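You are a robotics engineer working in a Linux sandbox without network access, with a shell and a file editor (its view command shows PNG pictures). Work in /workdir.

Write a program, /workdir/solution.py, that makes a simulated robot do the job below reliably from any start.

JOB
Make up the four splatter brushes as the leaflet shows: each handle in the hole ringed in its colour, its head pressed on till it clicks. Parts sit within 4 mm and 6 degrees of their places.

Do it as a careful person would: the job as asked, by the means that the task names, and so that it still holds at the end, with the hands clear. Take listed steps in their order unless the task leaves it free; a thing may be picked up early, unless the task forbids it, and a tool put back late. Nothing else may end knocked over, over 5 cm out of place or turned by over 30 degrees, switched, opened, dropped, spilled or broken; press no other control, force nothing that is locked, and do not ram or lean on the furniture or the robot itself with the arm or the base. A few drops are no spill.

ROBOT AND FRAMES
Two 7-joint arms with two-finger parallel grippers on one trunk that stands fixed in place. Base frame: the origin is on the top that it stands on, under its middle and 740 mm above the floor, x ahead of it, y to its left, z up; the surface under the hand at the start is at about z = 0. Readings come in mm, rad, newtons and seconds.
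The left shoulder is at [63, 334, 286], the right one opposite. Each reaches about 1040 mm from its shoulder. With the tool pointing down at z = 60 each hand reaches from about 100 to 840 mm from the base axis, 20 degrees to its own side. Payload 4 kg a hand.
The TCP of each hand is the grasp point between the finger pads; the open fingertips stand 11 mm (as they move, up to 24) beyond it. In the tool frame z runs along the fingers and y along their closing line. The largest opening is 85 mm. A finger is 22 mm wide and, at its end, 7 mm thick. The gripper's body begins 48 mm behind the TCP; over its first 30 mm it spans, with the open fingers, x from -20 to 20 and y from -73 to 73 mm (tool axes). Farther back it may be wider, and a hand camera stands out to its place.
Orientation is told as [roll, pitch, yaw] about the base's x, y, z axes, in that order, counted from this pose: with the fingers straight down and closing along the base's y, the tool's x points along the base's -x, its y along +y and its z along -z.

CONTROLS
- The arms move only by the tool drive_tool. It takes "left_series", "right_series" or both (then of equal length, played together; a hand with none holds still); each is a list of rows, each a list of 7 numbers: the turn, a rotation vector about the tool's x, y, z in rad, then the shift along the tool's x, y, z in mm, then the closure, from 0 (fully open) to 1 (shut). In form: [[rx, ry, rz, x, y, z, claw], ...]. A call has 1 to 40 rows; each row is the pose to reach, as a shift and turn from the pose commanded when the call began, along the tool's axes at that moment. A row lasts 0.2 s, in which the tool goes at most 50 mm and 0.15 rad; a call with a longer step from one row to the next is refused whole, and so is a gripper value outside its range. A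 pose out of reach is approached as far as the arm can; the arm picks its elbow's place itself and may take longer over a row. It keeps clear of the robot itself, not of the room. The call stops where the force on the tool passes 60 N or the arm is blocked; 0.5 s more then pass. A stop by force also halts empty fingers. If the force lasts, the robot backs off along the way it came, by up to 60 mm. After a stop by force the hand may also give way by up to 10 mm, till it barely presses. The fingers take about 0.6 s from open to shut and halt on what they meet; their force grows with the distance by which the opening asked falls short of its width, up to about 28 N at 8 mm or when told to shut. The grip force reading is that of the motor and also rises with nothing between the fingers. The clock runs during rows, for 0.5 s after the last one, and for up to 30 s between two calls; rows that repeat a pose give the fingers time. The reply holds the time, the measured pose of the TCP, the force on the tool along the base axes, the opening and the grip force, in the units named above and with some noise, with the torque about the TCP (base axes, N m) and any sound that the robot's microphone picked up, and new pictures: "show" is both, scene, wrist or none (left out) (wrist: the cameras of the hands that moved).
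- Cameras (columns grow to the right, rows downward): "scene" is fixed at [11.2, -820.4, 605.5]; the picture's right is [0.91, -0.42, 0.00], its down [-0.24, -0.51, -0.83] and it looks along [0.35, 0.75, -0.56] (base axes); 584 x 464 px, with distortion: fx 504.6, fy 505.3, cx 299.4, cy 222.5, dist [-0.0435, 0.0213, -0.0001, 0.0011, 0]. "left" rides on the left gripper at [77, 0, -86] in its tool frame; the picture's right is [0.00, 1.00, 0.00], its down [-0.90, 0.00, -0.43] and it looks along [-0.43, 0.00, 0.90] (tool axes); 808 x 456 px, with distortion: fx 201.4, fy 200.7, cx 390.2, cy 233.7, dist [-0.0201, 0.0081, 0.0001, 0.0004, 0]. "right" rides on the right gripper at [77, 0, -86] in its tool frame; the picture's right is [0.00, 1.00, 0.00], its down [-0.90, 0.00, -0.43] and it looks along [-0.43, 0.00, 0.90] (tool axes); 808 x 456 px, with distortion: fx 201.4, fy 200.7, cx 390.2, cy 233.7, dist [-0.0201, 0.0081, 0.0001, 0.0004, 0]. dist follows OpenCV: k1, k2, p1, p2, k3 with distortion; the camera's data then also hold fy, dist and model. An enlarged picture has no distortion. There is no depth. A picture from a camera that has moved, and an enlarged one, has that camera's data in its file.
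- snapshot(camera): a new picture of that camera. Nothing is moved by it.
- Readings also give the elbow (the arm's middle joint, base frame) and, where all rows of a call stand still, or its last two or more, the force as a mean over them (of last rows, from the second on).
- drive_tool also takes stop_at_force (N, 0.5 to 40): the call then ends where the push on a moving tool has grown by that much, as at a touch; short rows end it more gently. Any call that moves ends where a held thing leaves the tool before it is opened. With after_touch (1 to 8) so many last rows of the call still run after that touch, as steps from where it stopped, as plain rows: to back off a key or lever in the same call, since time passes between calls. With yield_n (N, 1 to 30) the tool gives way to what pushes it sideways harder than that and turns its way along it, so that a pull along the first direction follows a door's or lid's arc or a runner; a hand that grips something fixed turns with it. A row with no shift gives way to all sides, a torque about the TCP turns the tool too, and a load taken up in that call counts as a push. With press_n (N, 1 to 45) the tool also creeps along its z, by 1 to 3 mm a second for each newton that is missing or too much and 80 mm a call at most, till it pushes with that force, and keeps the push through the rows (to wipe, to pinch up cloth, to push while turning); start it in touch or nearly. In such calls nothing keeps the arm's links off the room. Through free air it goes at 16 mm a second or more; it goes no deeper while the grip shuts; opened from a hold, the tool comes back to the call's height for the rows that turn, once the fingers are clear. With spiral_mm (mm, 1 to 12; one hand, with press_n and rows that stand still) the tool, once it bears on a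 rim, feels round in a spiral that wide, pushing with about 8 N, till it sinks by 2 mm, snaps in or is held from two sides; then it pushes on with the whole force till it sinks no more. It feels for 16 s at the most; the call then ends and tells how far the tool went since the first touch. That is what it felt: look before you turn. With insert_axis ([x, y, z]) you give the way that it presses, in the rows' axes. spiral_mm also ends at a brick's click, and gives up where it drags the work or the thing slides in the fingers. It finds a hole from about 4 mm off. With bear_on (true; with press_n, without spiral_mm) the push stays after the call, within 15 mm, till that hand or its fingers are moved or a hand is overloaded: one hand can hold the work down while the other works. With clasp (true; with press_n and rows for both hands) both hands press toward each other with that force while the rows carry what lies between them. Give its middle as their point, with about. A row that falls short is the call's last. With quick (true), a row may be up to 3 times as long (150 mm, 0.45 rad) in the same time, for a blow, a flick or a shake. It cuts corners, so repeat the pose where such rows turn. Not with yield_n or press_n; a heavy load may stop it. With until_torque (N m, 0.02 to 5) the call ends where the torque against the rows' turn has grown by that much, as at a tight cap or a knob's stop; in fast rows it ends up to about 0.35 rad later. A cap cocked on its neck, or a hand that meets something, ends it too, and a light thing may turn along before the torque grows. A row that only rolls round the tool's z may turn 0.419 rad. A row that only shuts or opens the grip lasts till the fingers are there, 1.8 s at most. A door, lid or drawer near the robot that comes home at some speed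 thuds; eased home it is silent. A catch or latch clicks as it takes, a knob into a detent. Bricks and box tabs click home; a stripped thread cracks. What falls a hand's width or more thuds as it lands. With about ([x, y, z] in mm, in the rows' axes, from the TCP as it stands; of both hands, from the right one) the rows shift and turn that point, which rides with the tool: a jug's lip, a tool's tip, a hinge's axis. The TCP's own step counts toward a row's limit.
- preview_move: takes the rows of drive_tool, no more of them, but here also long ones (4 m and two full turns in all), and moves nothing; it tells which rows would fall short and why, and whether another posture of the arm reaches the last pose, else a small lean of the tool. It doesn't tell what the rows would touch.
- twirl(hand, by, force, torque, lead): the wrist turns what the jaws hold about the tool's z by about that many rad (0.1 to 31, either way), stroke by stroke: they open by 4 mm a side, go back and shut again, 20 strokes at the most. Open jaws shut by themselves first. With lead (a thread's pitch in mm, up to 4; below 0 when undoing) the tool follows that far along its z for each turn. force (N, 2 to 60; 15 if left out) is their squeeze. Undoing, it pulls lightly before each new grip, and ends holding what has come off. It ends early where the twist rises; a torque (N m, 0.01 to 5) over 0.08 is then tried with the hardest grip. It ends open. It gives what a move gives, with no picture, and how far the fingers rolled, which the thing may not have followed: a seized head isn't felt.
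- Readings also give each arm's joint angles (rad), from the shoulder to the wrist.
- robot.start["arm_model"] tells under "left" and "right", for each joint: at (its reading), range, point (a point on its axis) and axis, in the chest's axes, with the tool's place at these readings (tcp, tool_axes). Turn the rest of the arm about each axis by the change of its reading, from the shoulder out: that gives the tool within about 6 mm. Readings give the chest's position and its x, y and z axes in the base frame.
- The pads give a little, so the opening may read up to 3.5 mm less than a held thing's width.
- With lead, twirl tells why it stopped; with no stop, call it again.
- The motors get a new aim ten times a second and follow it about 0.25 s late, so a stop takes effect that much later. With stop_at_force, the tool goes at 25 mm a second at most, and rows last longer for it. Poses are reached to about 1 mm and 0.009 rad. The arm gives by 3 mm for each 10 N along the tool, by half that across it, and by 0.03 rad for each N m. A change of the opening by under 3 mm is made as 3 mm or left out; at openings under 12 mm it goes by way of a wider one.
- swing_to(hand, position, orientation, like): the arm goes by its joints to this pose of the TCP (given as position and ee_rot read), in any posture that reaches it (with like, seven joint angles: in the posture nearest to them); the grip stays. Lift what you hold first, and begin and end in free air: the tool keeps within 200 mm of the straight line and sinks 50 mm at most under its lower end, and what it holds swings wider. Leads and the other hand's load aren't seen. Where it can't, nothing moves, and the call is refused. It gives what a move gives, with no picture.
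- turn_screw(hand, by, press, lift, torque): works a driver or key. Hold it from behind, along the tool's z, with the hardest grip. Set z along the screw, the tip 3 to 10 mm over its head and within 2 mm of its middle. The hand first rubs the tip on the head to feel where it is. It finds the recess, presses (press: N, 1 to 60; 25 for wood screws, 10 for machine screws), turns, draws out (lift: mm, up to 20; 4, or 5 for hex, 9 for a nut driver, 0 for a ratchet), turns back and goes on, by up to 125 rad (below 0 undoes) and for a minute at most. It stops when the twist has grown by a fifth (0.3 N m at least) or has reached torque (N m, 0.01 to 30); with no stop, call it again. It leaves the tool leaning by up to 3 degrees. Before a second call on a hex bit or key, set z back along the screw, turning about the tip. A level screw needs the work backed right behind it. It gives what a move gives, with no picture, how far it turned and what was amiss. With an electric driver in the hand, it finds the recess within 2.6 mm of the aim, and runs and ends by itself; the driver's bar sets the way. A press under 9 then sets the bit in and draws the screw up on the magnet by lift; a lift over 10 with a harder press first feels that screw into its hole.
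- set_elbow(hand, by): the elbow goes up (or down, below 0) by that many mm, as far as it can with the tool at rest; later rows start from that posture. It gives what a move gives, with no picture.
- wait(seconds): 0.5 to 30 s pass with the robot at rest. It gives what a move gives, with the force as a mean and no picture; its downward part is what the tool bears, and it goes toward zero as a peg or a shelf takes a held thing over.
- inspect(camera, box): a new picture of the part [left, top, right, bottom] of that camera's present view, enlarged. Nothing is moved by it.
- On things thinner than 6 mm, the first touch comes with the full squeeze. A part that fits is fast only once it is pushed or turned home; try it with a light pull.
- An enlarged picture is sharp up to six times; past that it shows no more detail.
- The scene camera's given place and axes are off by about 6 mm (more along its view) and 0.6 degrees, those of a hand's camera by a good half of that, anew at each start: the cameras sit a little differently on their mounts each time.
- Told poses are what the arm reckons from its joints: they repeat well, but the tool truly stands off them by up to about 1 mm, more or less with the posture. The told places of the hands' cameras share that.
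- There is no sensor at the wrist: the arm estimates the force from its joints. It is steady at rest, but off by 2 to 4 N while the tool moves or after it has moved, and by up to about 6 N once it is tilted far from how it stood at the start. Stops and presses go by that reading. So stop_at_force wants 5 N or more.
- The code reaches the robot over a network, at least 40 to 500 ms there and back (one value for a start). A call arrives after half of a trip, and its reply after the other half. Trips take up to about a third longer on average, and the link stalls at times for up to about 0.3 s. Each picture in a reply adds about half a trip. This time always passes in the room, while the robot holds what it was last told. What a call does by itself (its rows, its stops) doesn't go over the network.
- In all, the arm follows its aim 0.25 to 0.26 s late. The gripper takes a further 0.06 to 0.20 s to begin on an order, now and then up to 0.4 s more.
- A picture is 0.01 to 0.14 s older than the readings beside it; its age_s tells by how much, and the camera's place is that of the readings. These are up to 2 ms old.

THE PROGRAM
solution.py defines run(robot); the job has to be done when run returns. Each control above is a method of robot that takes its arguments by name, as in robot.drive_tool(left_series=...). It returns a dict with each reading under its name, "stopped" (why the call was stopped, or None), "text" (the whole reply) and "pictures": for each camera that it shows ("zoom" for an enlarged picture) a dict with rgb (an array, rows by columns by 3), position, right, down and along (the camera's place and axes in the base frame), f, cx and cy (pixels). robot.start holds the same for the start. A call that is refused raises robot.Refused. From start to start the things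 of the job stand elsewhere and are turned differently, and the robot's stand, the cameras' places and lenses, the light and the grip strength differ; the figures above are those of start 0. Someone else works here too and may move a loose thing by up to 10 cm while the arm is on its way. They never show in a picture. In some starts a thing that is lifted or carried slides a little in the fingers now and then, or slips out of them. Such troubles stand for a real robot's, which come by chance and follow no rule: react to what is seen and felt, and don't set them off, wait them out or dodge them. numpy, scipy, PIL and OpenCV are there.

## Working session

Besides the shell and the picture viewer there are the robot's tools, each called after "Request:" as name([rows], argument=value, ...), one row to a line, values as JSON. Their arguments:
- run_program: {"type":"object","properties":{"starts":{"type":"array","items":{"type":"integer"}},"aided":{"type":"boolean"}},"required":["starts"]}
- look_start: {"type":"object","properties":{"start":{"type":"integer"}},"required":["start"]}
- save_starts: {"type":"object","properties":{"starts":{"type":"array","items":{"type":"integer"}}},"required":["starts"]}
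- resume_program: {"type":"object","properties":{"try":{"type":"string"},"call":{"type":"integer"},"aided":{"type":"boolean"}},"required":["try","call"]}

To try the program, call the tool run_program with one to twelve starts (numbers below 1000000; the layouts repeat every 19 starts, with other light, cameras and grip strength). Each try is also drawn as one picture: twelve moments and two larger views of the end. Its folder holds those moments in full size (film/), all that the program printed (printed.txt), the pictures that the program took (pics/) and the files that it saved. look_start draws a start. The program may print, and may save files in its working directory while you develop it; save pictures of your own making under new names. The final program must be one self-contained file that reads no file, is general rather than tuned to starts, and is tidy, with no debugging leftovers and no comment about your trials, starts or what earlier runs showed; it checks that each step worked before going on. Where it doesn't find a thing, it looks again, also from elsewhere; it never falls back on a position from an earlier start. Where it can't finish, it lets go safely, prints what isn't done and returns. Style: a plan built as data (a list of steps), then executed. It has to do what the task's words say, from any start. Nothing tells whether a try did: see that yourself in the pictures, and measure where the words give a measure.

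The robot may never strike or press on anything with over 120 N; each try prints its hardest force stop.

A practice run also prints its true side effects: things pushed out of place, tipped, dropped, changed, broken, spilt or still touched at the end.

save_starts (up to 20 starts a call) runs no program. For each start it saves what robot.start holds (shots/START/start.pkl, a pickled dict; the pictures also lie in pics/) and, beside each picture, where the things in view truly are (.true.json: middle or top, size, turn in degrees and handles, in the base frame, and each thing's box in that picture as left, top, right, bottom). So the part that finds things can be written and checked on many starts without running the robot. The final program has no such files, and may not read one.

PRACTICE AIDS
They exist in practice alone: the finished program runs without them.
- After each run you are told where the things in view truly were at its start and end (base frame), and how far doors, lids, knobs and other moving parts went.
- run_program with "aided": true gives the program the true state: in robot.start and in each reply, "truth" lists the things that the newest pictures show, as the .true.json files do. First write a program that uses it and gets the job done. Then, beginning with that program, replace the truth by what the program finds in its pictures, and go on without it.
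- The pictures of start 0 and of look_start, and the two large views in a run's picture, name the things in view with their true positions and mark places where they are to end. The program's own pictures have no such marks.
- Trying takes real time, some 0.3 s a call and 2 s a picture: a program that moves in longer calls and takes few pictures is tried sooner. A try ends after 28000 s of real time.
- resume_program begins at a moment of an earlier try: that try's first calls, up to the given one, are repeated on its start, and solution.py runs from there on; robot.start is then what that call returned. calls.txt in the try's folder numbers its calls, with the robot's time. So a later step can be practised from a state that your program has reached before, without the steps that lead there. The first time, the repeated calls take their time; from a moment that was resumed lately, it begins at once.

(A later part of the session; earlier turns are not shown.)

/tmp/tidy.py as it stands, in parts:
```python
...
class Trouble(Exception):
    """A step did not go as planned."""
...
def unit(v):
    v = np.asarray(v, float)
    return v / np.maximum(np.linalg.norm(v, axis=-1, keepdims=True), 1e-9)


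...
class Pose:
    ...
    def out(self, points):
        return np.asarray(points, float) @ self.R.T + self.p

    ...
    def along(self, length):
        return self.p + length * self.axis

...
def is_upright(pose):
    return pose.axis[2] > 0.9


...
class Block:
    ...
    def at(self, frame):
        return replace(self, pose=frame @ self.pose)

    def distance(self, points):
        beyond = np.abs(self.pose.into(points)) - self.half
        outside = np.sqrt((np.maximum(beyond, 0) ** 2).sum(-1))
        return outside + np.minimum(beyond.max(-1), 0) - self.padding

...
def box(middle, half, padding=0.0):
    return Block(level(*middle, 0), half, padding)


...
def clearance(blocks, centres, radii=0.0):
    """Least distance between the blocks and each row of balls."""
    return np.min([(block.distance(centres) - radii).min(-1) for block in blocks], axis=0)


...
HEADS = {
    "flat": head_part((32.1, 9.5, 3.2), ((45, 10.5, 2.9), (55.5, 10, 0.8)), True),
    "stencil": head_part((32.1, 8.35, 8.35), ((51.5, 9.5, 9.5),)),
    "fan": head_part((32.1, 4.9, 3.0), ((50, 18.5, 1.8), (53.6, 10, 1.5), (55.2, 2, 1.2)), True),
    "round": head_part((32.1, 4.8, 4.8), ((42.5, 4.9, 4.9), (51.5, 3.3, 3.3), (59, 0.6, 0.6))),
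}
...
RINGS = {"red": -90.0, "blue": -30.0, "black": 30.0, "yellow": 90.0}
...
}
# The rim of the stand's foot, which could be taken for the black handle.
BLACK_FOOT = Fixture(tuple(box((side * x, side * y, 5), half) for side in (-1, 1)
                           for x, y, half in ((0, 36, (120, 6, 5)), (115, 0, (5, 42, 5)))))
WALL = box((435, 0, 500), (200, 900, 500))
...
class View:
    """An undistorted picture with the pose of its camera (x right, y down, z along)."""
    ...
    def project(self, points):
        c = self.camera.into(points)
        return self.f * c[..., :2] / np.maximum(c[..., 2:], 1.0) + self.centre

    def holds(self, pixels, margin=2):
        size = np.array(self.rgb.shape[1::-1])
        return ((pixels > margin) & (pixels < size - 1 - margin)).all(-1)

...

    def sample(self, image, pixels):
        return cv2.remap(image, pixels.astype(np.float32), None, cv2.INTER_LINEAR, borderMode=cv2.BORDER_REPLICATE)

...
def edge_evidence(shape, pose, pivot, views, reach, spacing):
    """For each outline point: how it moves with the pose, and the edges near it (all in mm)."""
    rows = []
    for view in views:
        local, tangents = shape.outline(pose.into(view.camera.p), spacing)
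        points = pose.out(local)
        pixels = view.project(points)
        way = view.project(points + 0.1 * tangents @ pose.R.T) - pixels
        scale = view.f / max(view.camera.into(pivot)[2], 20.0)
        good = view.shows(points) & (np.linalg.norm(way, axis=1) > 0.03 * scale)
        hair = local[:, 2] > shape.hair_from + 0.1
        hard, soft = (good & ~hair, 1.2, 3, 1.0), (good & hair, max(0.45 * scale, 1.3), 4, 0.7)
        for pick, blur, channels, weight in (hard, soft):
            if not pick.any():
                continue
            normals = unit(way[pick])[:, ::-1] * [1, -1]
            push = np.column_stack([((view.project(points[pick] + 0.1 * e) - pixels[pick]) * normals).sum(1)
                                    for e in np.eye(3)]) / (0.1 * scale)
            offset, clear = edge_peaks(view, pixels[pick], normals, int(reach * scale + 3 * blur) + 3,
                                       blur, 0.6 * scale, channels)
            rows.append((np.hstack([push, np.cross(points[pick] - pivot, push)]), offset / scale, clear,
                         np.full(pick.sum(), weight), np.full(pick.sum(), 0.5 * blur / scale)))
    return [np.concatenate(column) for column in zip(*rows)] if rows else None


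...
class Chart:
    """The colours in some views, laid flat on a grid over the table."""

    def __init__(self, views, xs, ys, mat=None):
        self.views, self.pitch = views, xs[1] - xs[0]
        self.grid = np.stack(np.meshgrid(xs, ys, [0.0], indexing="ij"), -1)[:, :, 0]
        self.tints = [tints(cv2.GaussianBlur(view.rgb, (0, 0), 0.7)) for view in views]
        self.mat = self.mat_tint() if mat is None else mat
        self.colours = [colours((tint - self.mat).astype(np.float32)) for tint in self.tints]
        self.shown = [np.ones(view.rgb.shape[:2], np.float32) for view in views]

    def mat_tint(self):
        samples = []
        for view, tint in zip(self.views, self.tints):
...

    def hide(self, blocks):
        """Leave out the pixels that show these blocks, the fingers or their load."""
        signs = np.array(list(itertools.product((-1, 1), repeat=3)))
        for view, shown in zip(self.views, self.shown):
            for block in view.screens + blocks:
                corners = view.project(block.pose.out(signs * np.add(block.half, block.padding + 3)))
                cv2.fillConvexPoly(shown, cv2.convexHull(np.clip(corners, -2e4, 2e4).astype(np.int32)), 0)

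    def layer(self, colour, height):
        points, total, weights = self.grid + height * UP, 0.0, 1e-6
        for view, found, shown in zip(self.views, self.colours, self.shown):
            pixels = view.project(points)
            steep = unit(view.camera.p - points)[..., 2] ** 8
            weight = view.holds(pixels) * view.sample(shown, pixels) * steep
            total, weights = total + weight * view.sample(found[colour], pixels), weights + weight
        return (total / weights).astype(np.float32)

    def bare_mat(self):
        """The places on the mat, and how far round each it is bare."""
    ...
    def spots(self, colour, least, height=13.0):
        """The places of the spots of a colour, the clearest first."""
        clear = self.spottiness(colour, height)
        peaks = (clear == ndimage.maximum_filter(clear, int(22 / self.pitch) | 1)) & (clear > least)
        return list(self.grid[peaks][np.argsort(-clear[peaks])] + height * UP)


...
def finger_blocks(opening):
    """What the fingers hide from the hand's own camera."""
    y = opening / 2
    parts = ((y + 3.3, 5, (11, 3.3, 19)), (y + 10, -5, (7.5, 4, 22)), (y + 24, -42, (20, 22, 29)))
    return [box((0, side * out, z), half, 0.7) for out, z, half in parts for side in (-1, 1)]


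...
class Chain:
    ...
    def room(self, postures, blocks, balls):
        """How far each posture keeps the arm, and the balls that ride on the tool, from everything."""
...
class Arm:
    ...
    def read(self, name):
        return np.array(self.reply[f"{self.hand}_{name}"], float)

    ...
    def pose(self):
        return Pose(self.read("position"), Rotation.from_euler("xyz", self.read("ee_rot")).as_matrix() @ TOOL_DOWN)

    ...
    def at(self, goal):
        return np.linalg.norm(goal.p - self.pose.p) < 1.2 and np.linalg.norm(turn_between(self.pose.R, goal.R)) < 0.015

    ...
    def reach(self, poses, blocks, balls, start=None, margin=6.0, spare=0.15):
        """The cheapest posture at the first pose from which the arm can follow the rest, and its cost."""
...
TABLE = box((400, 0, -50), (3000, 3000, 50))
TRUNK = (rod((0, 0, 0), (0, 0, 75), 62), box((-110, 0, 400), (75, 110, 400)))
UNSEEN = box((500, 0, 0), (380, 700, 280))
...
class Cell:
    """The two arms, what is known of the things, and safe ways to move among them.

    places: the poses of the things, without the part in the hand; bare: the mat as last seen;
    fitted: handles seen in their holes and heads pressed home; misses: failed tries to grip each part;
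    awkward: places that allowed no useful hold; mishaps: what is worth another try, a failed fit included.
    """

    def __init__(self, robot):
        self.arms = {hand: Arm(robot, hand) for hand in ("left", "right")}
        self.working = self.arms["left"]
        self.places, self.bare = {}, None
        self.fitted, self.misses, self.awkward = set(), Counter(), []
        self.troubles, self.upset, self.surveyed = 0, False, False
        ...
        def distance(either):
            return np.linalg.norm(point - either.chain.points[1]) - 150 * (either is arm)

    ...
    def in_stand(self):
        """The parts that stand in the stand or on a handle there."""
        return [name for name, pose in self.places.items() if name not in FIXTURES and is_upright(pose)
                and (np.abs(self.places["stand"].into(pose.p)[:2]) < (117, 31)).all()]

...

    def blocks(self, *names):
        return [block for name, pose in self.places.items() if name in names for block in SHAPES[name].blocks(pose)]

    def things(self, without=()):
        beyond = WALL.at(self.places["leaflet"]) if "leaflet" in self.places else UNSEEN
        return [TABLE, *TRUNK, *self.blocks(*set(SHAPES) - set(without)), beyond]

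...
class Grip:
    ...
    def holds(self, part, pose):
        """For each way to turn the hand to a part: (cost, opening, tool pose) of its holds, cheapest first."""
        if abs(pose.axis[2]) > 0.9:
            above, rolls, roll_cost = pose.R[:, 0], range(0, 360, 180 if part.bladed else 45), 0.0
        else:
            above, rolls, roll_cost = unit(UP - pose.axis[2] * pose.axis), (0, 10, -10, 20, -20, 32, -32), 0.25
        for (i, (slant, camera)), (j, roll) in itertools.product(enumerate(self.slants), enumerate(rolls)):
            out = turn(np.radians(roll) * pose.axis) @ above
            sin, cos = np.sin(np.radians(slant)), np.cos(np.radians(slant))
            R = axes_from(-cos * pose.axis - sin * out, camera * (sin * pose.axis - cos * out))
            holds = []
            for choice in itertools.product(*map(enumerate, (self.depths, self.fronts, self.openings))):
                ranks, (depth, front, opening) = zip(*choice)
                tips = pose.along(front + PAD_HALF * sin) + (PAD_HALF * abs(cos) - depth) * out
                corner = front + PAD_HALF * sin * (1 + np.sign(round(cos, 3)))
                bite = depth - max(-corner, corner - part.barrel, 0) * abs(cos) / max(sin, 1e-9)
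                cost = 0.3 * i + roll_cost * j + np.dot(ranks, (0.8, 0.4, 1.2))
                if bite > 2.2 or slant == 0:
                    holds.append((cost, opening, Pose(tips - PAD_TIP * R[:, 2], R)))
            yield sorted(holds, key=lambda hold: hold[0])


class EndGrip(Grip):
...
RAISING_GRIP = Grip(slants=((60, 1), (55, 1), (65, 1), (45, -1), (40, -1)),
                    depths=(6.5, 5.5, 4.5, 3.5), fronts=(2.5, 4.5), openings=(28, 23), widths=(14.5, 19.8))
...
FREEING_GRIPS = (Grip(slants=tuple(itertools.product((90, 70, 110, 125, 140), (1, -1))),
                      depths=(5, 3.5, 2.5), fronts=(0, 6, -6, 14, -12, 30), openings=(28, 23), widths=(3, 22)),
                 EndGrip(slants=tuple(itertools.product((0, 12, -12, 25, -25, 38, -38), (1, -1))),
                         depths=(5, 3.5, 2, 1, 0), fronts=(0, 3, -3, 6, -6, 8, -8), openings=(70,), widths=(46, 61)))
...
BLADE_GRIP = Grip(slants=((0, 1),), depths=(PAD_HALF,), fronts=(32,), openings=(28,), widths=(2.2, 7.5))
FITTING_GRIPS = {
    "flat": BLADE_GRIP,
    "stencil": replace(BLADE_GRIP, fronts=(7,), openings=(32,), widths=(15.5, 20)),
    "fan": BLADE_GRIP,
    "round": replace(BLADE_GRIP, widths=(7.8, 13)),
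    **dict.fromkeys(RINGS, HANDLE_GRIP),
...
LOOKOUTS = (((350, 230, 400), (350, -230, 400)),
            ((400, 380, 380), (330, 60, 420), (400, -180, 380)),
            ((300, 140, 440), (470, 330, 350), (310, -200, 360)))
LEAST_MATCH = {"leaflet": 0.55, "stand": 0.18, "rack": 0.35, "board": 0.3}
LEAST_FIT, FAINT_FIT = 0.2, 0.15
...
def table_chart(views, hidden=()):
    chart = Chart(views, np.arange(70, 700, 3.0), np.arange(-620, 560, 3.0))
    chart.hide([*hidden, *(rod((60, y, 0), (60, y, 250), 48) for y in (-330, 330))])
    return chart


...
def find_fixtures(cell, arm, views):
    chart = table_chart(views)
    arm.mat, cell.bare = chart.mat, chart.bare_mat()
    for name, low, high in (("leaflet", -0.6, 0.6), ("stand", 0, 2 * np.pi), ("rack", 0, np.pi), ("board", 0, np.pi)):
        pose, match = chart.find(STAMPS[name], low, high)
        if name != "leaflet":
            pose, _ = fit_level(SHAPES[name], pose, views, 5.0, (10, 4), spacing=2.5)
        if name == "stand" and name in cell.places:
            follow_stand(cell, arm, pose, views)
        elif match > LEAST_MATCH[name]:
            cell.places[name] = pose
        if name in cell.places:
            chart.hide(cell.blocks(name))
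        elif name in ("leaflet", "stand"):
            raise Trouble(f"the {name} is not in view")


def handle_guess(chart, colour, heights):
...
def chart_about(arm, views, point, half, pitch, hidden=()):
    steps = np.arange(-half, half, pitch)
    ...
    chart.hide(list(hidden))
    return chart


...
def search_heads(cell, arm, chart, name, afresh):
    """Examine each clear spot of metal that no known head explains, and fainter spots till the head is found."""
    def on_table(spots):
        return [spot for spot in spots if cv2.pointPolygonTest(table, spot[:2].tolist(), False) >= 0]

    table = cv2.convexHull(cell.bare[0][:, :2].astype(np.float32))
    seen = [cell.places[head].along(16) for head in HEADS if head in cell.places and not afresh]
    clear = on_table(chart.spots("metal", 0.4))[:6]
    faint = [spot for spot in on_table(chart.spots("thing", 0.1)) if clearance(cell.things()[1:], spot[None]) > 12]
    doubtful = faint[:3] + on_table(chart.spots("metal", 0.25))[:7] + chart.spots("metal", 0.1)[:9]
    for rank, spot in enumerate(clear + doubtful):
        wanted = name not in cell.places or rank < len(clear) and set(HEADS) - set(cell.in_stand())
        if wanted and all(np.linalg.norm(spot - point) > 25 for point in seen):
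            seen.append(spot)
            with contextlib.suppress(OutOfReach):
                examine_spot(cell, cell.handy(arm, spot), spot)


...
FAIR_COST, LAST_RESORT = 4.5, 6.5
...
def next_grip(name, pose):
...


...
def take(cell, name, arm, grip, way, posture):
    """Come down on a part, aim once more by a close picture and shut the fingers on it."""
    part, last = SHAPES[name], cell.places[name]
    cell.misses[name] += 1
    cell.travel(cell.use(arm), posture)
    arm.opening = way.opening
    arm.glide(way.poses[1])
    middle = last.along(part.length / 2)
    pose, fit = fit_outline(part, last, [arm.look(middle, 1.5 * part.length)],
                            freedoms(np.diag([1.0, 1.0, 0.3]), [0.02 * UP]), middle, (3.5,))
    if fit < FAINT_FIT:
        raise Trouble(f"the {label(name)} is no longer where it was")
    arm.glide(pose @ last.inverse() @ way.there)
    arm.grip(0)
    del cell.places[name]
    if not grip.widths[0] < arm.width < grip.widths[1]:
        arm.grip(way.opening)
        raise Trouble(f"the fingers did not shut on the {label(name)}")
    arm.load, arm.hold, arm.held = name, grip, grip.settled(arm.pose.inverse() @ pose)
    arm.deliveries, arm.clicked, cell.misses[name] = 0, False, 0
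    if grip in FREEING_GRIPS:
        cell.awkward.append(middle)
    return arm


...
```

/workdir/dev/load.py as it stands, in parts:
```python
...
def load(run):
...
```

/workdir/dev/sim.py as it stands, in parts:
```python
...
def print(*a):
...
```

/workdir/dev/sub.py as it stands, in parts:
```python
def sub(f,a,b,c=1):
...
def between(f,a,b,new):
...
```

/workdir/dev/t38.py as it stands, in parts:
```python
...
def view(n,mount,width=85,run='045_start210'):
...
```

View /workdir/view/m.png

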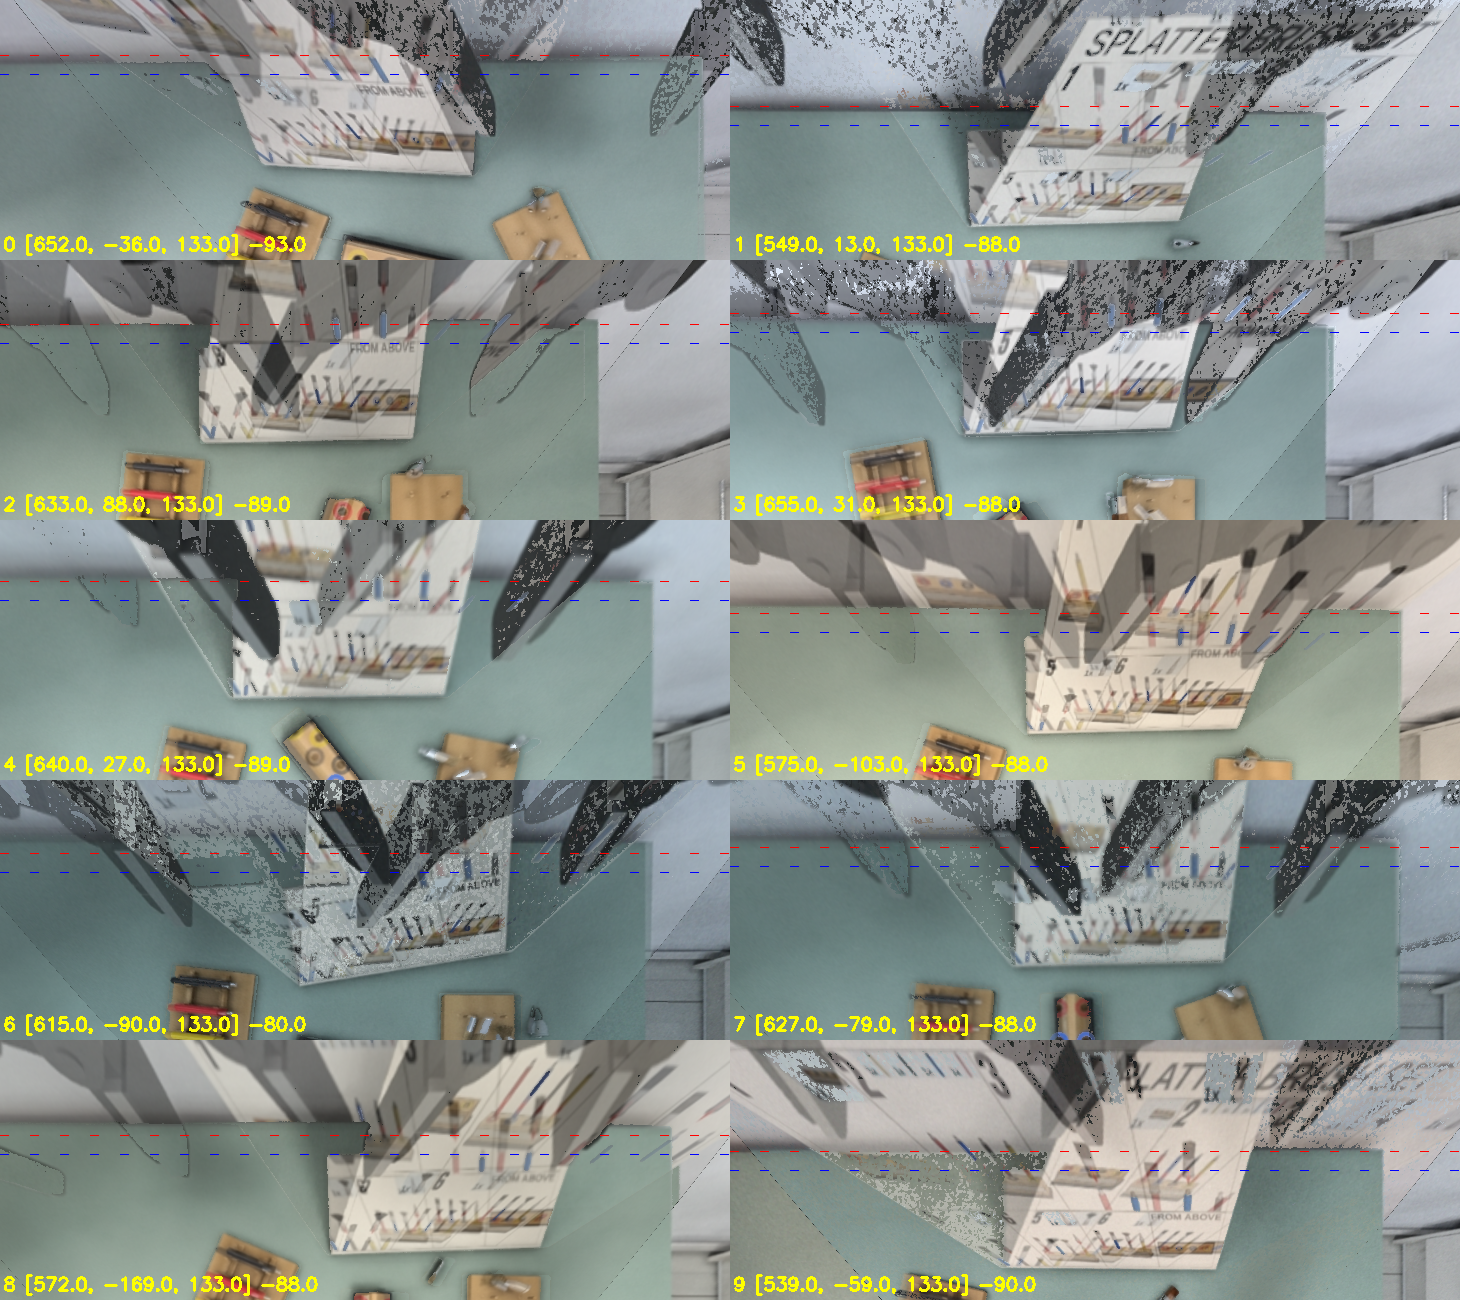

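```bash
cd /workdir && grep -n "WALL\|table_chart\|chart_about\|\.bare\b\|next_grip\|Chart(" src/*.py | cut -c1-190; cat dev/sub.py; cat dev/simall.sh; sed -n 1,200p dev/sim.py
```

```text
src/b_shapes.py:133:WALL = box((435, 0, 500), (200, 900, 500))
src/f_cell.py:54:        self.places, self.bare = {}, None
src/f_cell.py:92:        beyond = WALL.at(self.places["leaflet"]) if "leaflet" in self.places else UNSEEN
src/h_look.py:30:def table_chart(views, hidden=()):
src/h_look.py:31:    chart = Chart(views, np.arange(70, 700, 3.0), np.arange(-620, 560, 3.0))
src/h_look.py:49:    chart = table_chart(views)
src/h_look.py:50:    arm.mat, cell.bare = chart.mat, chart.bare_mat()
src/h_look.py:79:    chart = table_chart(views, cell.blocks("leaflet", *cell.in_stand()) + BLACK_FOOT.blocks(cell.places["stand"]))
src/h_look.py:103:def chart_about(arm, views, point, half, pitch, hidden=()):
src/h_look.py:105:    chart = Chart(views, point[0] + steps, point[1] + steps, arm.mat)
src/h_look.py:113:    chart = chart_about(arm, views, spot, 85, 2.0, BLACK_FOOT.blocks(cell.places["stand"]))
src/h_look.py:161:    chart, kinds = chart_about(arm, views, spot, 51, 1.5), [name for name in HEADS if name not in cell.in_stand()]
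src/h_look.py:205:    table = cv2.convexHull(cell.bare[0][:, :2].astype(np.float32))
src/i_work.py:36:def next_grip(name, pose):
src/i_work.py:172:    spots, bare = cell.bare
src/i_work.py:176:    edge = np.min([y - y.min(), y.max() - y, WALL.at(cell.places["leaflet"]).distance(spots) - 20], axis=0)
src/i_work.py:208:        cost, choice = best_take(cell, arm, arm.load, pose, [next_grip(arm.load, pose)], LAST_RESORT)
src/i_work.py:335:        _, choice = best_take(cell, arm, part, pose, [next_grip(part, pose), *FREEING_GRIPS])
def sub(f,a,b,c=1):
    f='/workdir/'+f; s=open(f).read(); assert a in s,(f,a); open(f,'w').write(s.replace(a,b,c))
def between(f,a,b,new):
    f='/workdir/'+f; s=open(f).read(); i=s.index(a); j=s.index(b,i) if b else len(s); open(f,'w').write(s[:i]+new+s[j:])
cd /workdir/dev; export OMP_NUM_THREADS=1 OPENBLAS_NUM_THREADS=1
(timeout 560 python sim.py $1 0 1 2 3 4 5 6 7 8 9 > /tmp/s0.txt 2>&1 &  timeout 560 python sim.py $1 10 11 12 13 14 15 16 17 18 > /tmp/s1.txt 2>&1; wait); cat /tmp/s0.txt /tmp/s1.txt | sed 's#L45/0.4##g; s#R0/0.0##g' | cut -c1-330
"""Whole plan on kinematics alone, with perfect sight. usage: sim.py seedbase starts..."""
exec(open("/workdir/dev/mock.py").read())
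exec("".join(open(f).read() for f in sorted(glob.glob("/workdir/src/*.py"))))
H={}
for k in (0,1): H.update(pickle.load(open(f'/workdir/dev/heads{k}.pk','rb')))
import os
if not os.path.exists('/workdir/dev/worlds.pk'):
    W={}
    for i in range(19):
        T=pickle.load(open(glob.glob(f'/workdir/runs/{RUNS2[i]}/**/data.pkl',recursive=True)[0],'rb'))['truth']
        W[i]={n:true_pose(n,t) for n,t in T.items() if n in SHAPES}
        for n in HEADS: W[i][n]=Pose(*H[RUNS2[i],n][:2])
        W[i]={n:(p.p,p.R) for n,p in W[i].items()}
    pickle.dump(W,open('/workdir/dev/worlds.pk','wb'))
W=pickle.load(open('/workdir/dev/worlds.pk','rb'))
LOGQ=[]; ROUTES=[]; OUT=[]; WORLD={}; STATE={}
def note(tag,name,values,pose):
    if tag=='pregrasp': OUT.append("%s%s%.0f/%.1f"%(name[:3],'L' if values[1]>0 else 'R',values[3],values[2]))
def spy(r): return r
class M(Mock):
    low=1e9; high=0
    def put(s,h,q):
        r=Mock.put(s,h,q); r['stopped']=None; r['text']='heard: snap' if STATE.get('press') else ''; return r
    def swing_to(s,hand,position,orientation,like):
        if STATE['cell'].arms[hand].load: s.high=max(s.high,position[2])
        LOGQ.append((s.i,hand,bool(STATE['cell'].arms[hand].load),*position,*like))
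        s.swings=getattr(s,'swings',0)+1
        return s.put(hand,np.array(like))
    def drive_tool(s,**k):
        for h in ('left','right'):
            if h+'_series' in k:
                q=np.array(s.r[h+'_joint angles'])[None]; p,R,_,_=s.ch[h].forward(q); P=Pose(p[0],R[0]); ch=s.ch[h]
                for row in k[h+'_series']: q,ok=ch.solve(P@Pose(np.array(row[3:6]),turn(row[:3])),q)
                if not ok[0]: OUT.append('(short)')
                s.put(h,q[0]); c=k[h+'_series'][-1][6]; s.r[h+'_grip_width']=85*(1-c) if c<1 else STATE['w']
        return s.r
def fit_outline(shape,pose,*a,**k): return pose,0.5
def shaken_fit(part,pose,views): return pose,0.5
def gauge(arm): return 1
def find_fixtures(cell,arm,views):
    cell.places.update({n:WORLD[n] for n in FIXTURES})
    P=np.array(list(itertools.product(range(70,650,18),range(-620,560,18),[0])),float)
    room=np.minimum(clearance([b for n,p in WORLD.items() if n!=arm.load for b in SHAPES[n].blocks(p)],P[:,None]+10*UP),np.minimum(np.minimum(P[:,1]-STATE['edge'],615-P[:,0]),560-P[:,1]))
    cell.bare=P[room>12],room[room>12]
def true_mount(views,mount,stand): return mount,stand
def survey(cell,arm,attempt=0):
    overview(cell,arm,attempt); find_fixtures(cell,arm,0); cell.places.update({n:WORLD[n] for n in RINGS if n!=arm.load})
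def examine_handle(cell,arm,colour,spot): cell.views(arm,spot,140); cell.places[colour]=WORLD[colour]
def examine_spot(cell,arm,spot):
    cell.views(arm,spot,100); n=min(HEADS,key=lambda n:np.linalg.norm(WORLD[n].along(16)-spot)); cell.places[n]=WORLD[n]
def search_heads(cell,arm,chart,name,afresh):
    for n in HEADS:
        if n not in cell.places: examine_spot(cell,cell.handy(arm,WORLD[n].p),WORLD[n].along(16))
_take,_let_go,_Cell,_mount=take,let_go,Cell,mount_head
def take(cell,name,arm,grip,way,posture):
    STATE['w']=np.mean(grip.widths); return _take(cell,name,arm,grip,way,posture)
def let_go(cell,arm):
    n=arm.load; p=arm.pose@arm.held
    z=(0 if p.p[2]<10 else 20.5 if n in RINGS else 115.5) if is_upright(p) else (6.7 if n in RINGS else 9.5)
    arm.slide(arm.pose.shifted((z-p.p[2])*UP)); _let_go(cell,arm); WORLD[n]=cell.places[n]
    if z<10: OUT[-1]+=('^' if z==0 else '_')+('(%.0f,%.0f)'%tuple(WORLD[n].p[:2]) if os.environ.get('V') else '')
def press_home(cell,arm,tool): cell.fitted.add(arm.load); let_go(cell,arm)
def Cell(robot): STATE['cell']=_Cell(robot); return STATE['cell']
_route=Arm.route
def route(s,goal,*a):
    r=_route(s,goal,*a); ROUTES.append((s.robot.i,s.hand,s.load,s.posture,r)); return r
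Arm.route=route
import builtins
def print(*a):
    if not a[0].startswith(('All four','Not done: check')): OUT.append('\n      '+a[0][-75:])
def scatter(rng):
    for n in (*RINGS,*HEADS):
        if rng.random()<0.5:
            for _ in range(100):
                c=WORLD[n].along(30)+rng.uniform(0,200)*heading(rng.uniform(0,6.3)); c[2]=7.5
                P=lying(c,30,rng.uniform(0,6.3),0.0 if n in RINGS else 0.1)
                bl=[b for m,p in WORLD.items() if m!=n for b in SHAPES[m].blocks(p)]+[WALL.at(WORLD['leaflet']),*TRUNK]+[rod((63,y,0),(63,y,200),60) for y in(-334,334)]
                if c[0]>110 and c[1]>STATE['edge']+20 and clearance(bl,SHAPES[n].balls(P)[:,:3])>14: WORLD[n]=P; break
if __name__=='__main__':
  seed=int(sys.argv[1])
  for i in map(int,sys.argv[2:]):
    t0=time.time(); OUT.clear(); WORLD.update({n:Pose(*p) for n,p in W[i%19].items()}); m=M(i); i%=19; m.i=i; STATE['edge']={1:-490,2:-490,3:-490,10:-550}.get(i,-600)
    if seed: scatter(np.random.default_rng(seed+i))
    run(m); builtins.print('%2d'%i,' '.join(OUT),'| sw%d hi%.0f %.0fs'%(m.swings,m.high,time.time()-t0),flush=True)

  pickle.dump((LOGQ,ROUTES),open('/tmp/logq%s.pk'%sys.argv[2],'wb'))
```

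```bash
cd /workdir && cat dev/t52.py; cat dev/faults5.py; grep -n "#dbg" src/h_look.py src/f_cell.py src/d_survey.py | cut -c1-220
```

```text
import sys; ARGS=sys.argv[1:]; sys.argv=['x']; __name__='x'
exec(open('/workdir/dev/sim.py').read())
import builtins
# where can a fallen head not be gripped?  landing places along the carrying corridor
seed=int(ARGS[0]); rng=np.random.default_rng(seed); res=[]; t0=time.time()
REST={'fan':(9.3,.1),'flat':(9.3,.11),'round':(9.3,.125),'stencil':(9.4,0)}
while time.time()-t0<float(ARGS[1]):
    i=int(rng.integers(19)); w={n:Pose(*p) for n,p in W[i].items()}
    WORLD.clear(); WORLD.update({n:w[n] for n in FIXTURES}); m=M(i); m.i=i; STATE['edge']={1:-490,2:-490,3:-490,10:-550}.get(i,-600)
    cell=Cell(m); find_fixtures(cell,cell.arms['left'],0); [cell.park(a) for a in cell.arms.values()]
    for rep in range(6):
        for n in (*RINGS,*HEADS): cell.places.pop(n,None)
        order=list(HEADS); k=int(rng.choice(4,p=(.2,.1,.5,.2))); name=order[k]
        for c in RINGS: cell.places[c]=seat(cell,c)
        for h in order[:k]: cell.places[h]=seat(cell,h)
        for h in order[k+1:]: cell.places[h]=w[h]
        a=free_spots(cell,cell.arms['right'],55)[rng.integers(3)][1]; b=seat(cell,name).p if rng.random()<.6 else w[name].p
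        for _ in range(500):
            c=a+(b-a)*rng.uniform(0,1)+rng.normal(0,60,3); z,dip=REST[name]
            on=[s.pose.p[2]+s.half[2] for s in [*cell.blocks('stand'),SHAPES['board'].blocks(w['board'])[0]] if s.distance(np.r_[c[:2],s.pose.p[2]])<-3]
            c[2]=z+max(on+[0]); P=lying(c,2,rng.uniform(0,6.3),dip); P=P.shifted(-14*P.axis*[1,1,0])
            zz=np.linspace(0,SHAPES[name].length,14); A,B=SHAPES[name].radii(zz)
            pts=np.vstack([P.out(np.c_[A*np.cos(t),B*np.sin(t),zz]) for t in np.arange(0,6.3,.52)])
            if clearance(cell.things([name])[1:],pts)>-1.2 and c[1]>STATE['edge']+15 and w['leaflet'].into(c)[0]<190 and min(np.linalg.norm(c[:2]-[63,y]) for y in(-334,334))>65: break
        cell.places[name]=P
        look=[cell.lookout(x,P.along(16)) is not None for x in cell.arms.values()]
        cst,ch=best_take(cell,cell.arms['right'],name,P,[next_grip(name,P),*FREEING_GRIPS])
        kind='--' if ch is None else ('R' if ch[1] is RAISING_GRIP else 'FE'[FREEING_GRIPS.index(ch[1])])
        res.append(kind if any(look) else 'nolook')
        if kind=='--' or not any(look): builtins.print(i,name,res[-1],np.round(P.along(16)),'leaf',np.round(w['leaflet'].into(P.along(16))),'stand',np.round(w['stand'].into(P.along(16))),'axis/leaf',np.round(w['leaflet'].R.T@P.axis,1),'axis/stand',np.round(w['stand'].R.T@P.axis,1),'sh',round(np.linalg.norm(c[:2]-[63,-334])),flush=True)
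builtins.print(Counter(res))

FAULT = {}
_pick_up = pick_up
def pick_up(cell, arm, name):
    if name in HEADS and name not in FAULT and not is_upright(cell.places[name]):
        g = FREEING_GRIPS[1]
        _, choice = best_take(cell, arm, name, cell.places[name], [g])
        if choice is None:
            print("Trouble FAULT no end grip", name)
            return _pick_up(cell, arm, name)
        FAULT[name] = 1
        arm = take(cell, name, *choice)
        arm.glide(arm.pose.shifted(LIFT * UP))
        t = SPY.T["leaflet"]; L = level(*t["centre"][:2], 0, np.radians(t["yaw"] + 90)) @ level(-96.5, 0, 0, 0)
        rolled = Pose(np.zeros(3), axes_from(UP, arm.held.R.T @ [0.01, 0, -1])).inverse()
        T = []
        for y in (-150, -90, -30, 40, 120):
            for s in (1, -1):
                axis = s * L.R[:, 1]
                T.append((0, Pose(L.out([-9 - 7 * (name == "fan"), y, 9.3]) - 27 * axis, axes_from(axis, UP - 0.25 * L.R[:, 0])) @ rolled))
        target = carry(cell, arm, T)
        arm.glide((target @ arm.held.inverse()).shifted(40 * UP)); gauge(arm)
        tool = least_turned(target, arm) @ arm.held.inverse()
        arm.slide(tool.shifted(10 * UP), step=5.0, stop_at_force=10); arm.slide(tool.shifted(-2 * UP), step=1.5, stop_at_force=6)
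        let_go(cell, arm); del cell.places[name]
        raise Trouble("FAULT %s laid at the leaflet" % name)
    return _pick_up(cell, arm, name)
def touch(cell):
    arm = cell.use(cell.arms["right"]); spot = free_spots(cell, arm, 80)[0][1]
    cell.go(arm, [Way((down_at(spot + 60 * UP),))])
    for o in (17, 28, 40, 52, 59, 70, 85):
        arm.grip(o); arm.glide(down_at(spot + (PAD_TIP - drawn_back(o) + 6) * UP)); f0 = arm.read("ft_force")[2]; out = []
        for _ in range(10):
            arm.slide(arm.aim.shifted(-1.5 * UP)); out.append((round(arm.pose.p[2], 1), round(arm.read("ft_force")[2] - f0, 1)))
            if out[-1][1] > 6: break
        print("Trouble TOUCH", o, arm.width, "model %.1f" % (PAD_TIP - drawn_back(arm.width)), [tuple(map(float, v)) for v in out[-3:]])
        arm.slide(down_at(spot + 45 * UP))
    arm.slide(down_at(spot + 160 * UP))
    return True
PLAN.insert(7, Step("touch", touch))
src/h_look.py:41:    note("follow", "stand", (fits[0][1], fits[1][1], np.abs(pose.out(ends) - last.out(ends)).max()), pose)  #dbg
src/h_look.py:55:        note("fixture", name, match, pose)  #dbg
src/h_look.py:84:            note("sighted", colour, match, guess)  #dbg
src/h_look.py:99:    note("calibrated", "stand", 0, stand)  #dbg
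src/h_look.py:121:    note("examine", colour, (fit, body[colour], spigot["metal"]), pose)  #dbg
src/h_look.py:137:    note("kind", name, (fit, *off), pose)  #dbg
src/h_look.py:164:        note("shine", "flat", shine, level(*ferrule, 0))  #dbg
src/h_look.py:170:        note("spot", name, [fit[1] for fit in fits.values()], pose)  #dbg
src/h_look.py:189:        note("upright", name, fit, pose)  #dbg
```

```bash
cd /workdir && python - <<'P'
exec(open('/workdir/dev/sub.py').read())
sub('src/b_shapes.py','WALL = box((435, 0, 500), (200, 900, 500))\n','')
# chart: only what is seen against the table counts
sub('src/d_survey.py','''    """The colours in some views, laid flat on a grid over the table."""

    def __init__(self, views, xs, ys, mat=None):
        self.views, self.pitch = views, xs[1] - xs[0]
''','''    """The colours in some views, laid flat on a grid; only what is seen against the table's top counts."""

    def __init__(self, views, xs, ys, top, mat=None):
        self.views, self.pitch, self.top = views, xs[1] - xs[0], top
''')
sub('src/d_survey.py','''            pixels = view.project(points)
            steep = unit(view.camera.p - points)[..., 2] ** 8
            weight = view.holds(pixels) * view.sample(shown, pixels) * steep
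''','''            pixels, back = view.project(points), unit(view.camera.p - points)
            on_top = self.top.distance(points - height * back / back[..., 2:]) < 1
            weight = on_top * view.holds(pixels) * view.sample(shown, pixels) * back[..., 2] ** 8
''')
sub('src/f_cell.py','''    places: the poses of the things, without the part in the hand; bare: the mat as last seen;
''','''    places: the poses of the things, without the part in the hand; bare: the mat as last seen;
    far, right: the x and the y that the table is known to reach, with a wall behind its far edge;
''')
sub('src/f_cell.py','''        self.places, self.bare = {}, None
''','''        self.places, self.bare = {}, None
        self.far = self.right = 0.0
''')
sub('src/f_cell.py','''    def blocks(self, *names):
''','''    def note_mat(self, spots, room):
        """Note where the mat is bare, and how far it shows the table to reach."""
        self.bare, (x, y, _), room = (spots, room), spots[room > 40].T, room[room > 40]
        self.far, self.right = max(self.far, *(x + room)), min(self.right, *(y - room))

    @property
    def top(self):
        """The table, less a narrow rim."""
        return box((self.far - 1005, self.right + 1005, -50), (1000, 1000, 50))

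    def blocks(self, *names):
''')
sub('src/f_cell.py','''        beyond = WALL.at(self.places["leaflet"]) if "leaflet" in self.places else UNSEEN
''','''        beyond = box((self.far + 200, 0, 500), (200, 900, 500)) if "leaflet" in self.places else UNSEEN
''')
sub('src/h_look.py','''            ((400, 380, 380), (330, 60, 420), (400, -180, 380)),
            ((300, 140, 440), (470, 330, 350), (310, -200, 360)))
''','''            ((540, 450, 380), (400, 380, 380), (330, 60, 420), (400, -180, 380)),
            ((540, 330, 400), (310, 420, 380), (300, 140, 440), (310, -200, 360)))
''')
sub('src/h_look.py','''def table_chart(views, hidden=()):
    chart = Chart(views, np.arange(70, 700, 3.0), np.arange(-620, 560, 3.0))
''','''def table_chart(views, top, hidden=()):
    chart = Chart(views, np.arange(70, 820, 3.0), np.arange(-680, 560, 3.0), top)
''')
sub('src/h_look.py','''    chart = table_chart(views)
    arm.mat, cell.bare = chart.mat, chart.bare_mat()
''','''    chart = table_chart(views, TABLE)
    cell.note_mat(*chart.bare_mat())
    arm.mat, chart.top = chart.mat, cell.top
''')
sub('src/h_look.py','''            raise Trouble(f"the {name} is not in view")
''','''            raise Trouble(f"the {name} is not in view")
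    cell.far = max(cell.far, *cell.places["leaflet"].out(BEHIND_LEAFLET)[:, 0])
''')
sub('src/b_shapes.py','''# The rim of the stand's foot''','''BEHIND_LEAFLET = ((210, -210, 0), (210, 210, 0))
# The rim of the stand's foot''')
sub('src/h_look.py','''    chart = table_chart(views, cell.blocks("leaflet", *cell.in_stand()) + BLACK_FOOT.blocks(cell.places["stand"]))
''','''    hidden = cell.blocks("leaflet", *cell.in_stand()) + BLACK_FOOT.blocks(cell.places["stand"])
    chart = table_chart(views, cell.top, hidden)
''')
sub('src/h_look.py','''def chart_about(arm, views, point, half, pitch, hidden=()):
    steps = np.arange(-half, half, pitch)
    chart = Chart(views, point[0] + steps, point[1] + steps, arm.mat)
    chart.hide(list(hidden))
    return chart
''','''def chart_about(cell, arm, views, point, half, pitch):
    steps = np.arange(-half, half, pitch)
    chart = Chart(views, point[0] + steps, point[1] + steps, cell.top, arm.mat)
    chart.hide([])
    return chart
''')
sub('src/h_look.py','''    chart = chart_about(arm, views, spot, 85, 2.0, BLACK_FOOT.blocks(cell.places["stand"]))
''','''    chart = chart_about(cell, arm, views, spot, 85, 2.0)
    chart.hide(BLACK_FOOT.blocks(cell.places["stand"]))
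''')
sub('src/h_look.py','''    chart, kinds = chart_about(arm, views, spot, 51, 1.5), [name for name in HEADS if name not in cell.in_stand()]
''','''    chart = chart_about(cell, arm, views, spot, 51, 1.5)
    kinds = [name for name in HEADS if name not in cell.in_stand()]
''')
between('src/h_look.py','''    def on_table(spots):''','''    for rank, spot in enumerate(clear + doubtful):''','''    seen = [cell.places[head].along(16) for head in HEADS if head in cell.places and not afresh]
    clear = chart.spots("metal", 0.4)[:6]
    faint = [spot for spot in chart.spots("thing", 0.1) if clearance(cell.things()[1:], spot[None]) > 12]
    doubtful = faint[:3] + chart.spots("metal", 0.1)[:10]
''')
sub('src/i_work.py','''WALL.at(cell.places["leaflet"]).distance(spots) - 20]''','''cell.far - spots[:, 0] - 5]''')
sub('src/i_work.py','''def next_grip(name, pose):
    return RAISING_GRIP if name in HEADS and not is_upright(pose) else FITTING_GRIPS[name]
''','''def grips_for(name, pose):
    """The grips that a part can be taken in, the most useful first."""
    fitting = [FITTING_GRIPS[name]] if name in RINGS or is_upright(pose) else []
    return fitting + [RAISING_GRIP] * (name in HEADS) + list(FREEING_GRIPS)
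''')
sub('src/i_work.py','[next_grip(arm.load, pose)], LAST_RESORT','grips_for(arm.load, pose)[:1], LAST_RESORT')
sub('src/i_work.py','[next_grip(part, pose), *FREEING_GRIPS]','grips_for(part, pose)')
sub('src/i_work.py','''    if grip in FREEING_GRIPS:
        cell.awkward''','''    if grip is not grips_for(name, last)[0]:
        cell.awkward''')
sub('src/g_holds.py','range(0, 360, 180 if part.bladed else 45)','range(0, 360, 180 if self is BLADE_GRIP else 45)')
# offline simulator
sub('dev/sim.py','''    cell.bare=P[room>12],room[room>12]
''','''    cell.note_mat(P[room>12],room[room>12]); cell.far=max(cell.far,*cell.places["leaflet"].out(BEHIND_LEAFLET)[:,0])
''')
sub('dev/sim.py',"+[WALL.at(WORLD['leaflet']),*TRUNK]","+[box((435,0,500),(200,900,500)).at(WORLD['leaflet']),*TRUNK]")
sub('dev/t52.py',"[next_grip(name,P),*FREEING_GRIPS]","grips_for(name,P)")
P
sed -n '/^def chart_about/,/^def examine_handle/p' src/h_look.py; bash dev/final.sh /tmp/tidy.py
```

```text
def chart_about(cell, arm, views, point, half, pitch):
    steps = np.arange(-half, half, pitch)
    chart = Chart(views, point[0] + steps, point[1] + steps, cell.top, arm.mat)
    chart.hide([])
    return chart


def examine_handle(cell, arm, colour, spot):
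undefined set()
1876 lines; over 120: 0 max 120
```

```bash
cd /workdir && python - <<'P'
exec(open('/workdir/dev/sub.py').read())
sub('src/c_fit.py','''    def sample(self, image, pixels):
''','''    def clear_of(self, blocks):
        """An image that is 0 where the picture may show these blocks, and 1 elsewhere."""
        clear, signs = np.ones(self.rgb.shape[:2], np.float32), np.array(list(itertools.product((-1, 1), repeat=3)))
        for block in blocks:
            corners = self.project(block.pose.out(signs * np.add(block.half, block.padding + 3)))
            cv2.fillConvexPoly(clear, cv2.convexHull(np.clip(corners, -2e4, 2e4).astype(np.int32)), 0)
        return clear

    def sample(self, image, pixels):
''')
sub('src/d_survey.py','''[np.ones(view.rgb.shape[:2], np.float32) for view in views]''','''[view.clear_of(view.screens) for view in views]''')
between('src/d_survey.py','''    def hide(self, blocks):''','''    def layer(self''','''    def hide(self, blocks):
        """Leave out the pixels that show these blocks."""
        self.shown = [shown * view.clear_of(blocks) for view, shown in zip(self.views, self.shown)]

''')
between('src/h_look.py','''    chart = Chart(views, point[0] + steps''','''def examine_handle''','''    return Chart(views, point[0] + steps, point[1] + steps, cell.top, arm.mat)


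''')
P
bash dev/final.sh /tmp/tidy.py
cat > dev/t57.py <<'P'
"""overviews of aided runs through the new find_fixtures"""
exec(open("/workdir/dev/common.py").read())
def note(tag,name,values,pose):
    if tag=='fixture': GOT[name]=(values,pose)
def follow_stand(*a): pass
class A: load=None
for r in sys.argv[1:]:
  for f in sorted(glob.glob(f'/workdir/runs/{r}*/data.pkl')):
    D=pickle.load(open(f,'rb')); groups=[]; last=-9
    for k,p in enumerate(D['pics']):
        if p['tool'][0][2]>330 and abs(p['f']-341)<12:
            if k!=last+1: groups.append([])
            groups[-1].append(p); last=k
    cell=Cell.__new__(Cell); cell.places={}; cell.far=cell.right=0.0; out=[]
    for g in groups[:1]+groups[1:2]+groups[3:][-3:]:
        V=[]
        for p in g:
            p=dict(p); p['rgb']=cv2.imdecode(p['png'],1)[:,:,::-1]
            V.append(View(p,Pose(*p['camera']),Pose(*p['tool']),[b.at(Pose(*p['tool'])) for b in finger_blocks(p['w'])]))
        GOT={}; far0=cell.far
        try: find_fixtures(cell,A(),V)
        except Trouble as e: out.append(str(e)); continue
        T=g[-1]['truth']; e=[]
        for n,(m,P) in GOT.items():
            c=P.out([97,0,0]) if n=='leaflet' else P.p
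            e.append('%s%.2f/%.0f'%(n[0],m,np.linalg.norm((c-T[n]['centre'])[:2]) if n in T else -1))
        out.append(' '.join(e)+' far%.0f r%.0f'%(cell.far,cell.right))
    print(f.split('/')[-2][-3:],int(f.split('/')[-2].split('start')[1])%19,' | '.join(out),flush=True)
P
export OMP_NUM_THREADS=1; nproc; (timeout 550 python dev/t57.py 064 > /tmp/o1.txt 2>&1 & timeout 550 python dev/t57.py 060 > /tmp/o2.txt 2>&1; wait); cat /tmp/o1.txt /tmp/o2.txt
```

```text
undefined set()
1878 lines; over 120: 0 max 120
1
343 1 l0.87/7 s0.35/7 r0.82/8 b0.76/9 far660 r-497 | l0.86/2 s0.42/3 r0.76/6 b0.65/2 far666 r-500 | l0.88/2 s0.64/1 r0.84/2 b0.77/1 far666 r-500
344 2 l0.72/3 s0.42/5 r0.79/2 b0.65/1 far750 r-497 | l0.71/3 s0.45/2 r0.87/5 b0.72/5 far750 r-500 | l0.75/3 s0.65/1 r0.88/2 b0.71/0 far750 r-503 | l0.89/6 s0.65/1 r0.86/1 b0.83/1 far750 r-503 | l0.74/3 s0.66/1 r0.88/1 b0.87/1 far750 r-503
345 3 l0.68/2 s0.47/4 r0.84/3 b0.77/3 far771 r-497 | l0.66/6 s0.49/8 r0.87/7 b0.81/7 far771 r-506 | l0.69/3 s0.68/0 r0.86/2 b0.78/2 far771 r-506
346 4 l0.74/5 s0.41/8 r0.86/4 b0.80/5 far753 r-605 | l0.72/1 s0.53/4 r0.88/4 b0.76/3 far759 r-605 | l0.71/2 s0.69/1 r0.89/1 b0.78/2 far759 r-605
347 5 l0.86/5 s0.49/3 r0.84/4 b0.73/4 far695 r-644 | l0.89/3 s0.51/5 r0.88/5 b0.74/5 far695 r-650 | l0.88/1 s0.65/1 r0.88/2 b0.79/1 far695 r-650 | l0.89/2 s0.67/1 r0.86/2 b0.87/1 far695 r-653 | l0.87/2 s0.67/1 r0.88/2 b0.86/1 far695 r-653
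348 6 l0.87/6 s0.49/1 r0.83/1 b0.82/1 far764 r-602 | l0.87/9 s0.48/8 r0.84/7 b0.81/7 far764 r-608 | l0.86/3 s0.65/0 r0.87/1 b0.83/0 far764 r-608
349 7 l0.80/6 s0.36/1 r0.73/8 b0.78/4 far741 r-655 | l0.84/5 s0.35/9 r0.84/2 b0.79/5 far744 r-656 | l0.76/2 s0.67/1 r0.85/2 b0.80/2 far744 r-656
350 8 l0.87/9 s0.41/11 r0.86/9 b0.87/10 far681 r-650 | l0.87/3 s0.49/2 r0.85/3 b0.84/3 far692 r-650 | l0.85/2 s0.65/4 r0.86/4 b0.86/4 far695 r-650 | l0.87/1 s0.69/3 r0.87/3 b0.86/3 far695 r-650
351 9 l0.87/7 s0.50/4 r0.86/6 b0.81/5 far646 r-602 | l0.89/9 s0.47/5 r0.87/6 b0.83/7 far652 r-614 | l0.87/3 s0.65/2 r0.87/1 b0.80/2 far676 r-614 | l0.86/0 s0.69/2 r0.88/1 b0.83/2 far682 r-614 | l0.87/0 s0.65/2 r0.87/2 b0.84/2 far682 r-614
352 10 l0.69/7 s0.43/3 r0.79/7 b0.75/6 far761 r-554 | l0.70/4 s0.42/2 r0.83/4 b0.77/5 far761 r-554 | l0.67/3 s0.65/1 r0.88/1 b0.79/0 far767 r-554
353 11 l0.87/5 s0.47/6 r0.86/7 b0.83/5 far703 r-683 | l0.87/8 s0.48/4 r0.86/3 b0.85/5 far714 r-683 | l0.86/4 s0.66/2 r0.85/1 b0.86/1 far714 r-683
354 12 l0.89/5 s0.50/5 r0.85/5 b0.78/5 far716 r-608 | l0.86/5 s0.40/3 r0.83/0 b0.74/1 far716 r-608 | l0.89/2 s0.67/0 r0.88/1 b0.76/1 far716 r-608
331 8 l0.84/5 s0.45/4 r0.80/2 b0.85/2 far690 r-653 | l0.85/6 s0.49/3 r0.82/5 b0.84/5 far690 r-653 | l0.85/5 s0.66/0 r0.88/1 b0.86/1 far690 r-653
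332 9 l0.87/3 s0.42/4 r0.83/4 b0.79/4 far655 r-599 | l0.87/4 s0.45/5 r0.84/5 b0.75/5 far655 r-599 | l0.89/3 s0.64/1 r0.87/2 b0.79/1 far655 r-605 | l0.85/0 s0.64/2 r0.85/2 b0.84/2 far671 r-605
333 10 l0.72/7 s0.42/4 r0.79/6 b0.76/6 far758 r-551 | l0.69/6 s0.47/6 r0.84/6 b0.73/6 far761 r-551 | l0.65/2 s0.65/0 r0.86/1 b0.80/1 far764 r-554
334 11 l0.86/5 s0.47/4 r0.86/6 b0.86/6 far706 r-683 | l0.88/4 s0.47/5 r0.80/5 b0.81/6 far712 r-683 | l0.88/3 s0.68/2 r0.87/2 b0.85/1 far712 r-683 | l0.80/3 s0.64/1 r0.87/2 b0.85/1 far712 r-683 | l0.86/2 s0.64/1 r0.88/1 b0.88/1 far712 r-683
335 12 l0.88/7 s0.49/5 r0.88/6 b0.79/5 far713 r-596 | l0.91/6 s0.51/5 r0.87/5 b0.78/5 far713 r-599 | l0.88/2 s0.66/0 r0.88/1 b0.78/0 far716 r-602
336 13 l0.84/5 s0.49/2 r0.81/1 b0.84/3 far687 r-683 | l0.87/7 s0.50/4 r0.76/6 b0.80/5 far687 r-683 | l0.87/2 s0.56/2 r0.84/3 b0.84/2 far687 r-683 | l0.86/2 s0.53/2 r0.83/2 b0.88/2 far687 r-683 | l0.86/2 s0.68/2 r0.86/3 b0.80/2 far687 r-683
337 14 l0.70/2 s0.47/3 r0.83/3 b0.80/3 far767 r-653 | l0.72/3 s0.45/8 r0.87/7 b0.79/5 far767 r-653 | l0.69/2 s0.65/2 r0.87/2 b0.79/3 far767 r-653 | l0.88/2 s0.60/0 r0.87/1 b0.85/2 far767 r-653
338 15 l0.88/4 s0.42/7 r0.86/5 b0.84/5 far737 r-608 | l0.88/7 s0.46/5 r0.83/4 b0.78/8 far737 r-608 | l0.86/4 s0.67/1 r0.85/2 b0.83/1 far740 r-608
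339 16 l0.66/4 s0.50/6 r0.81/4 b0.77/5 far759 r-650 | l0.66/2 s0.48/5 r0.87/5 b0.79/5 far759 r-650 | l0.68/3 s0.68/1 r0.87/2 b0.79/1 far759 r-653
340 17 l0.85/9 s0.48/9 r0.85/10 b0.86/10 far724 r-683 | l0.85/6 s0.46/5 r0.81/3 b0.82/5 far727 r-683 | l0.75/2 s0.67/1 r0.88/2 b0.87/1 far730 r-683 | l0.87/3 s0.68/1 r0.88/1 b0.86/0 far733 r-683
341 18 l0.72/4 s0.49/2 r0.86/3 b0.86/2 far769 r-655 | l0.70/1 s0.41/4 r0.87/4 b0.87/4 far772 r-659 | l0.90/1 s0.56/1 r0.86/2 b0.86/1 far772 r-659 | l0.90/4 s0.57/1 r0.87/2 b0.86/1 far772 r-659 | l0.72/1 s0.66/1 r0.87/1 b0.89/1 far772 r-659
342 0 l0.68/3 s0.49/2 r0.88/4 b0.86/3 far774 r-683 | l0.70/8 s0.48/3 r0.85/7 b0.81/6 far774 r-683 | l0.66/3 s0.68/1 r0.86/1 b0.84/1 far774 r-683
```

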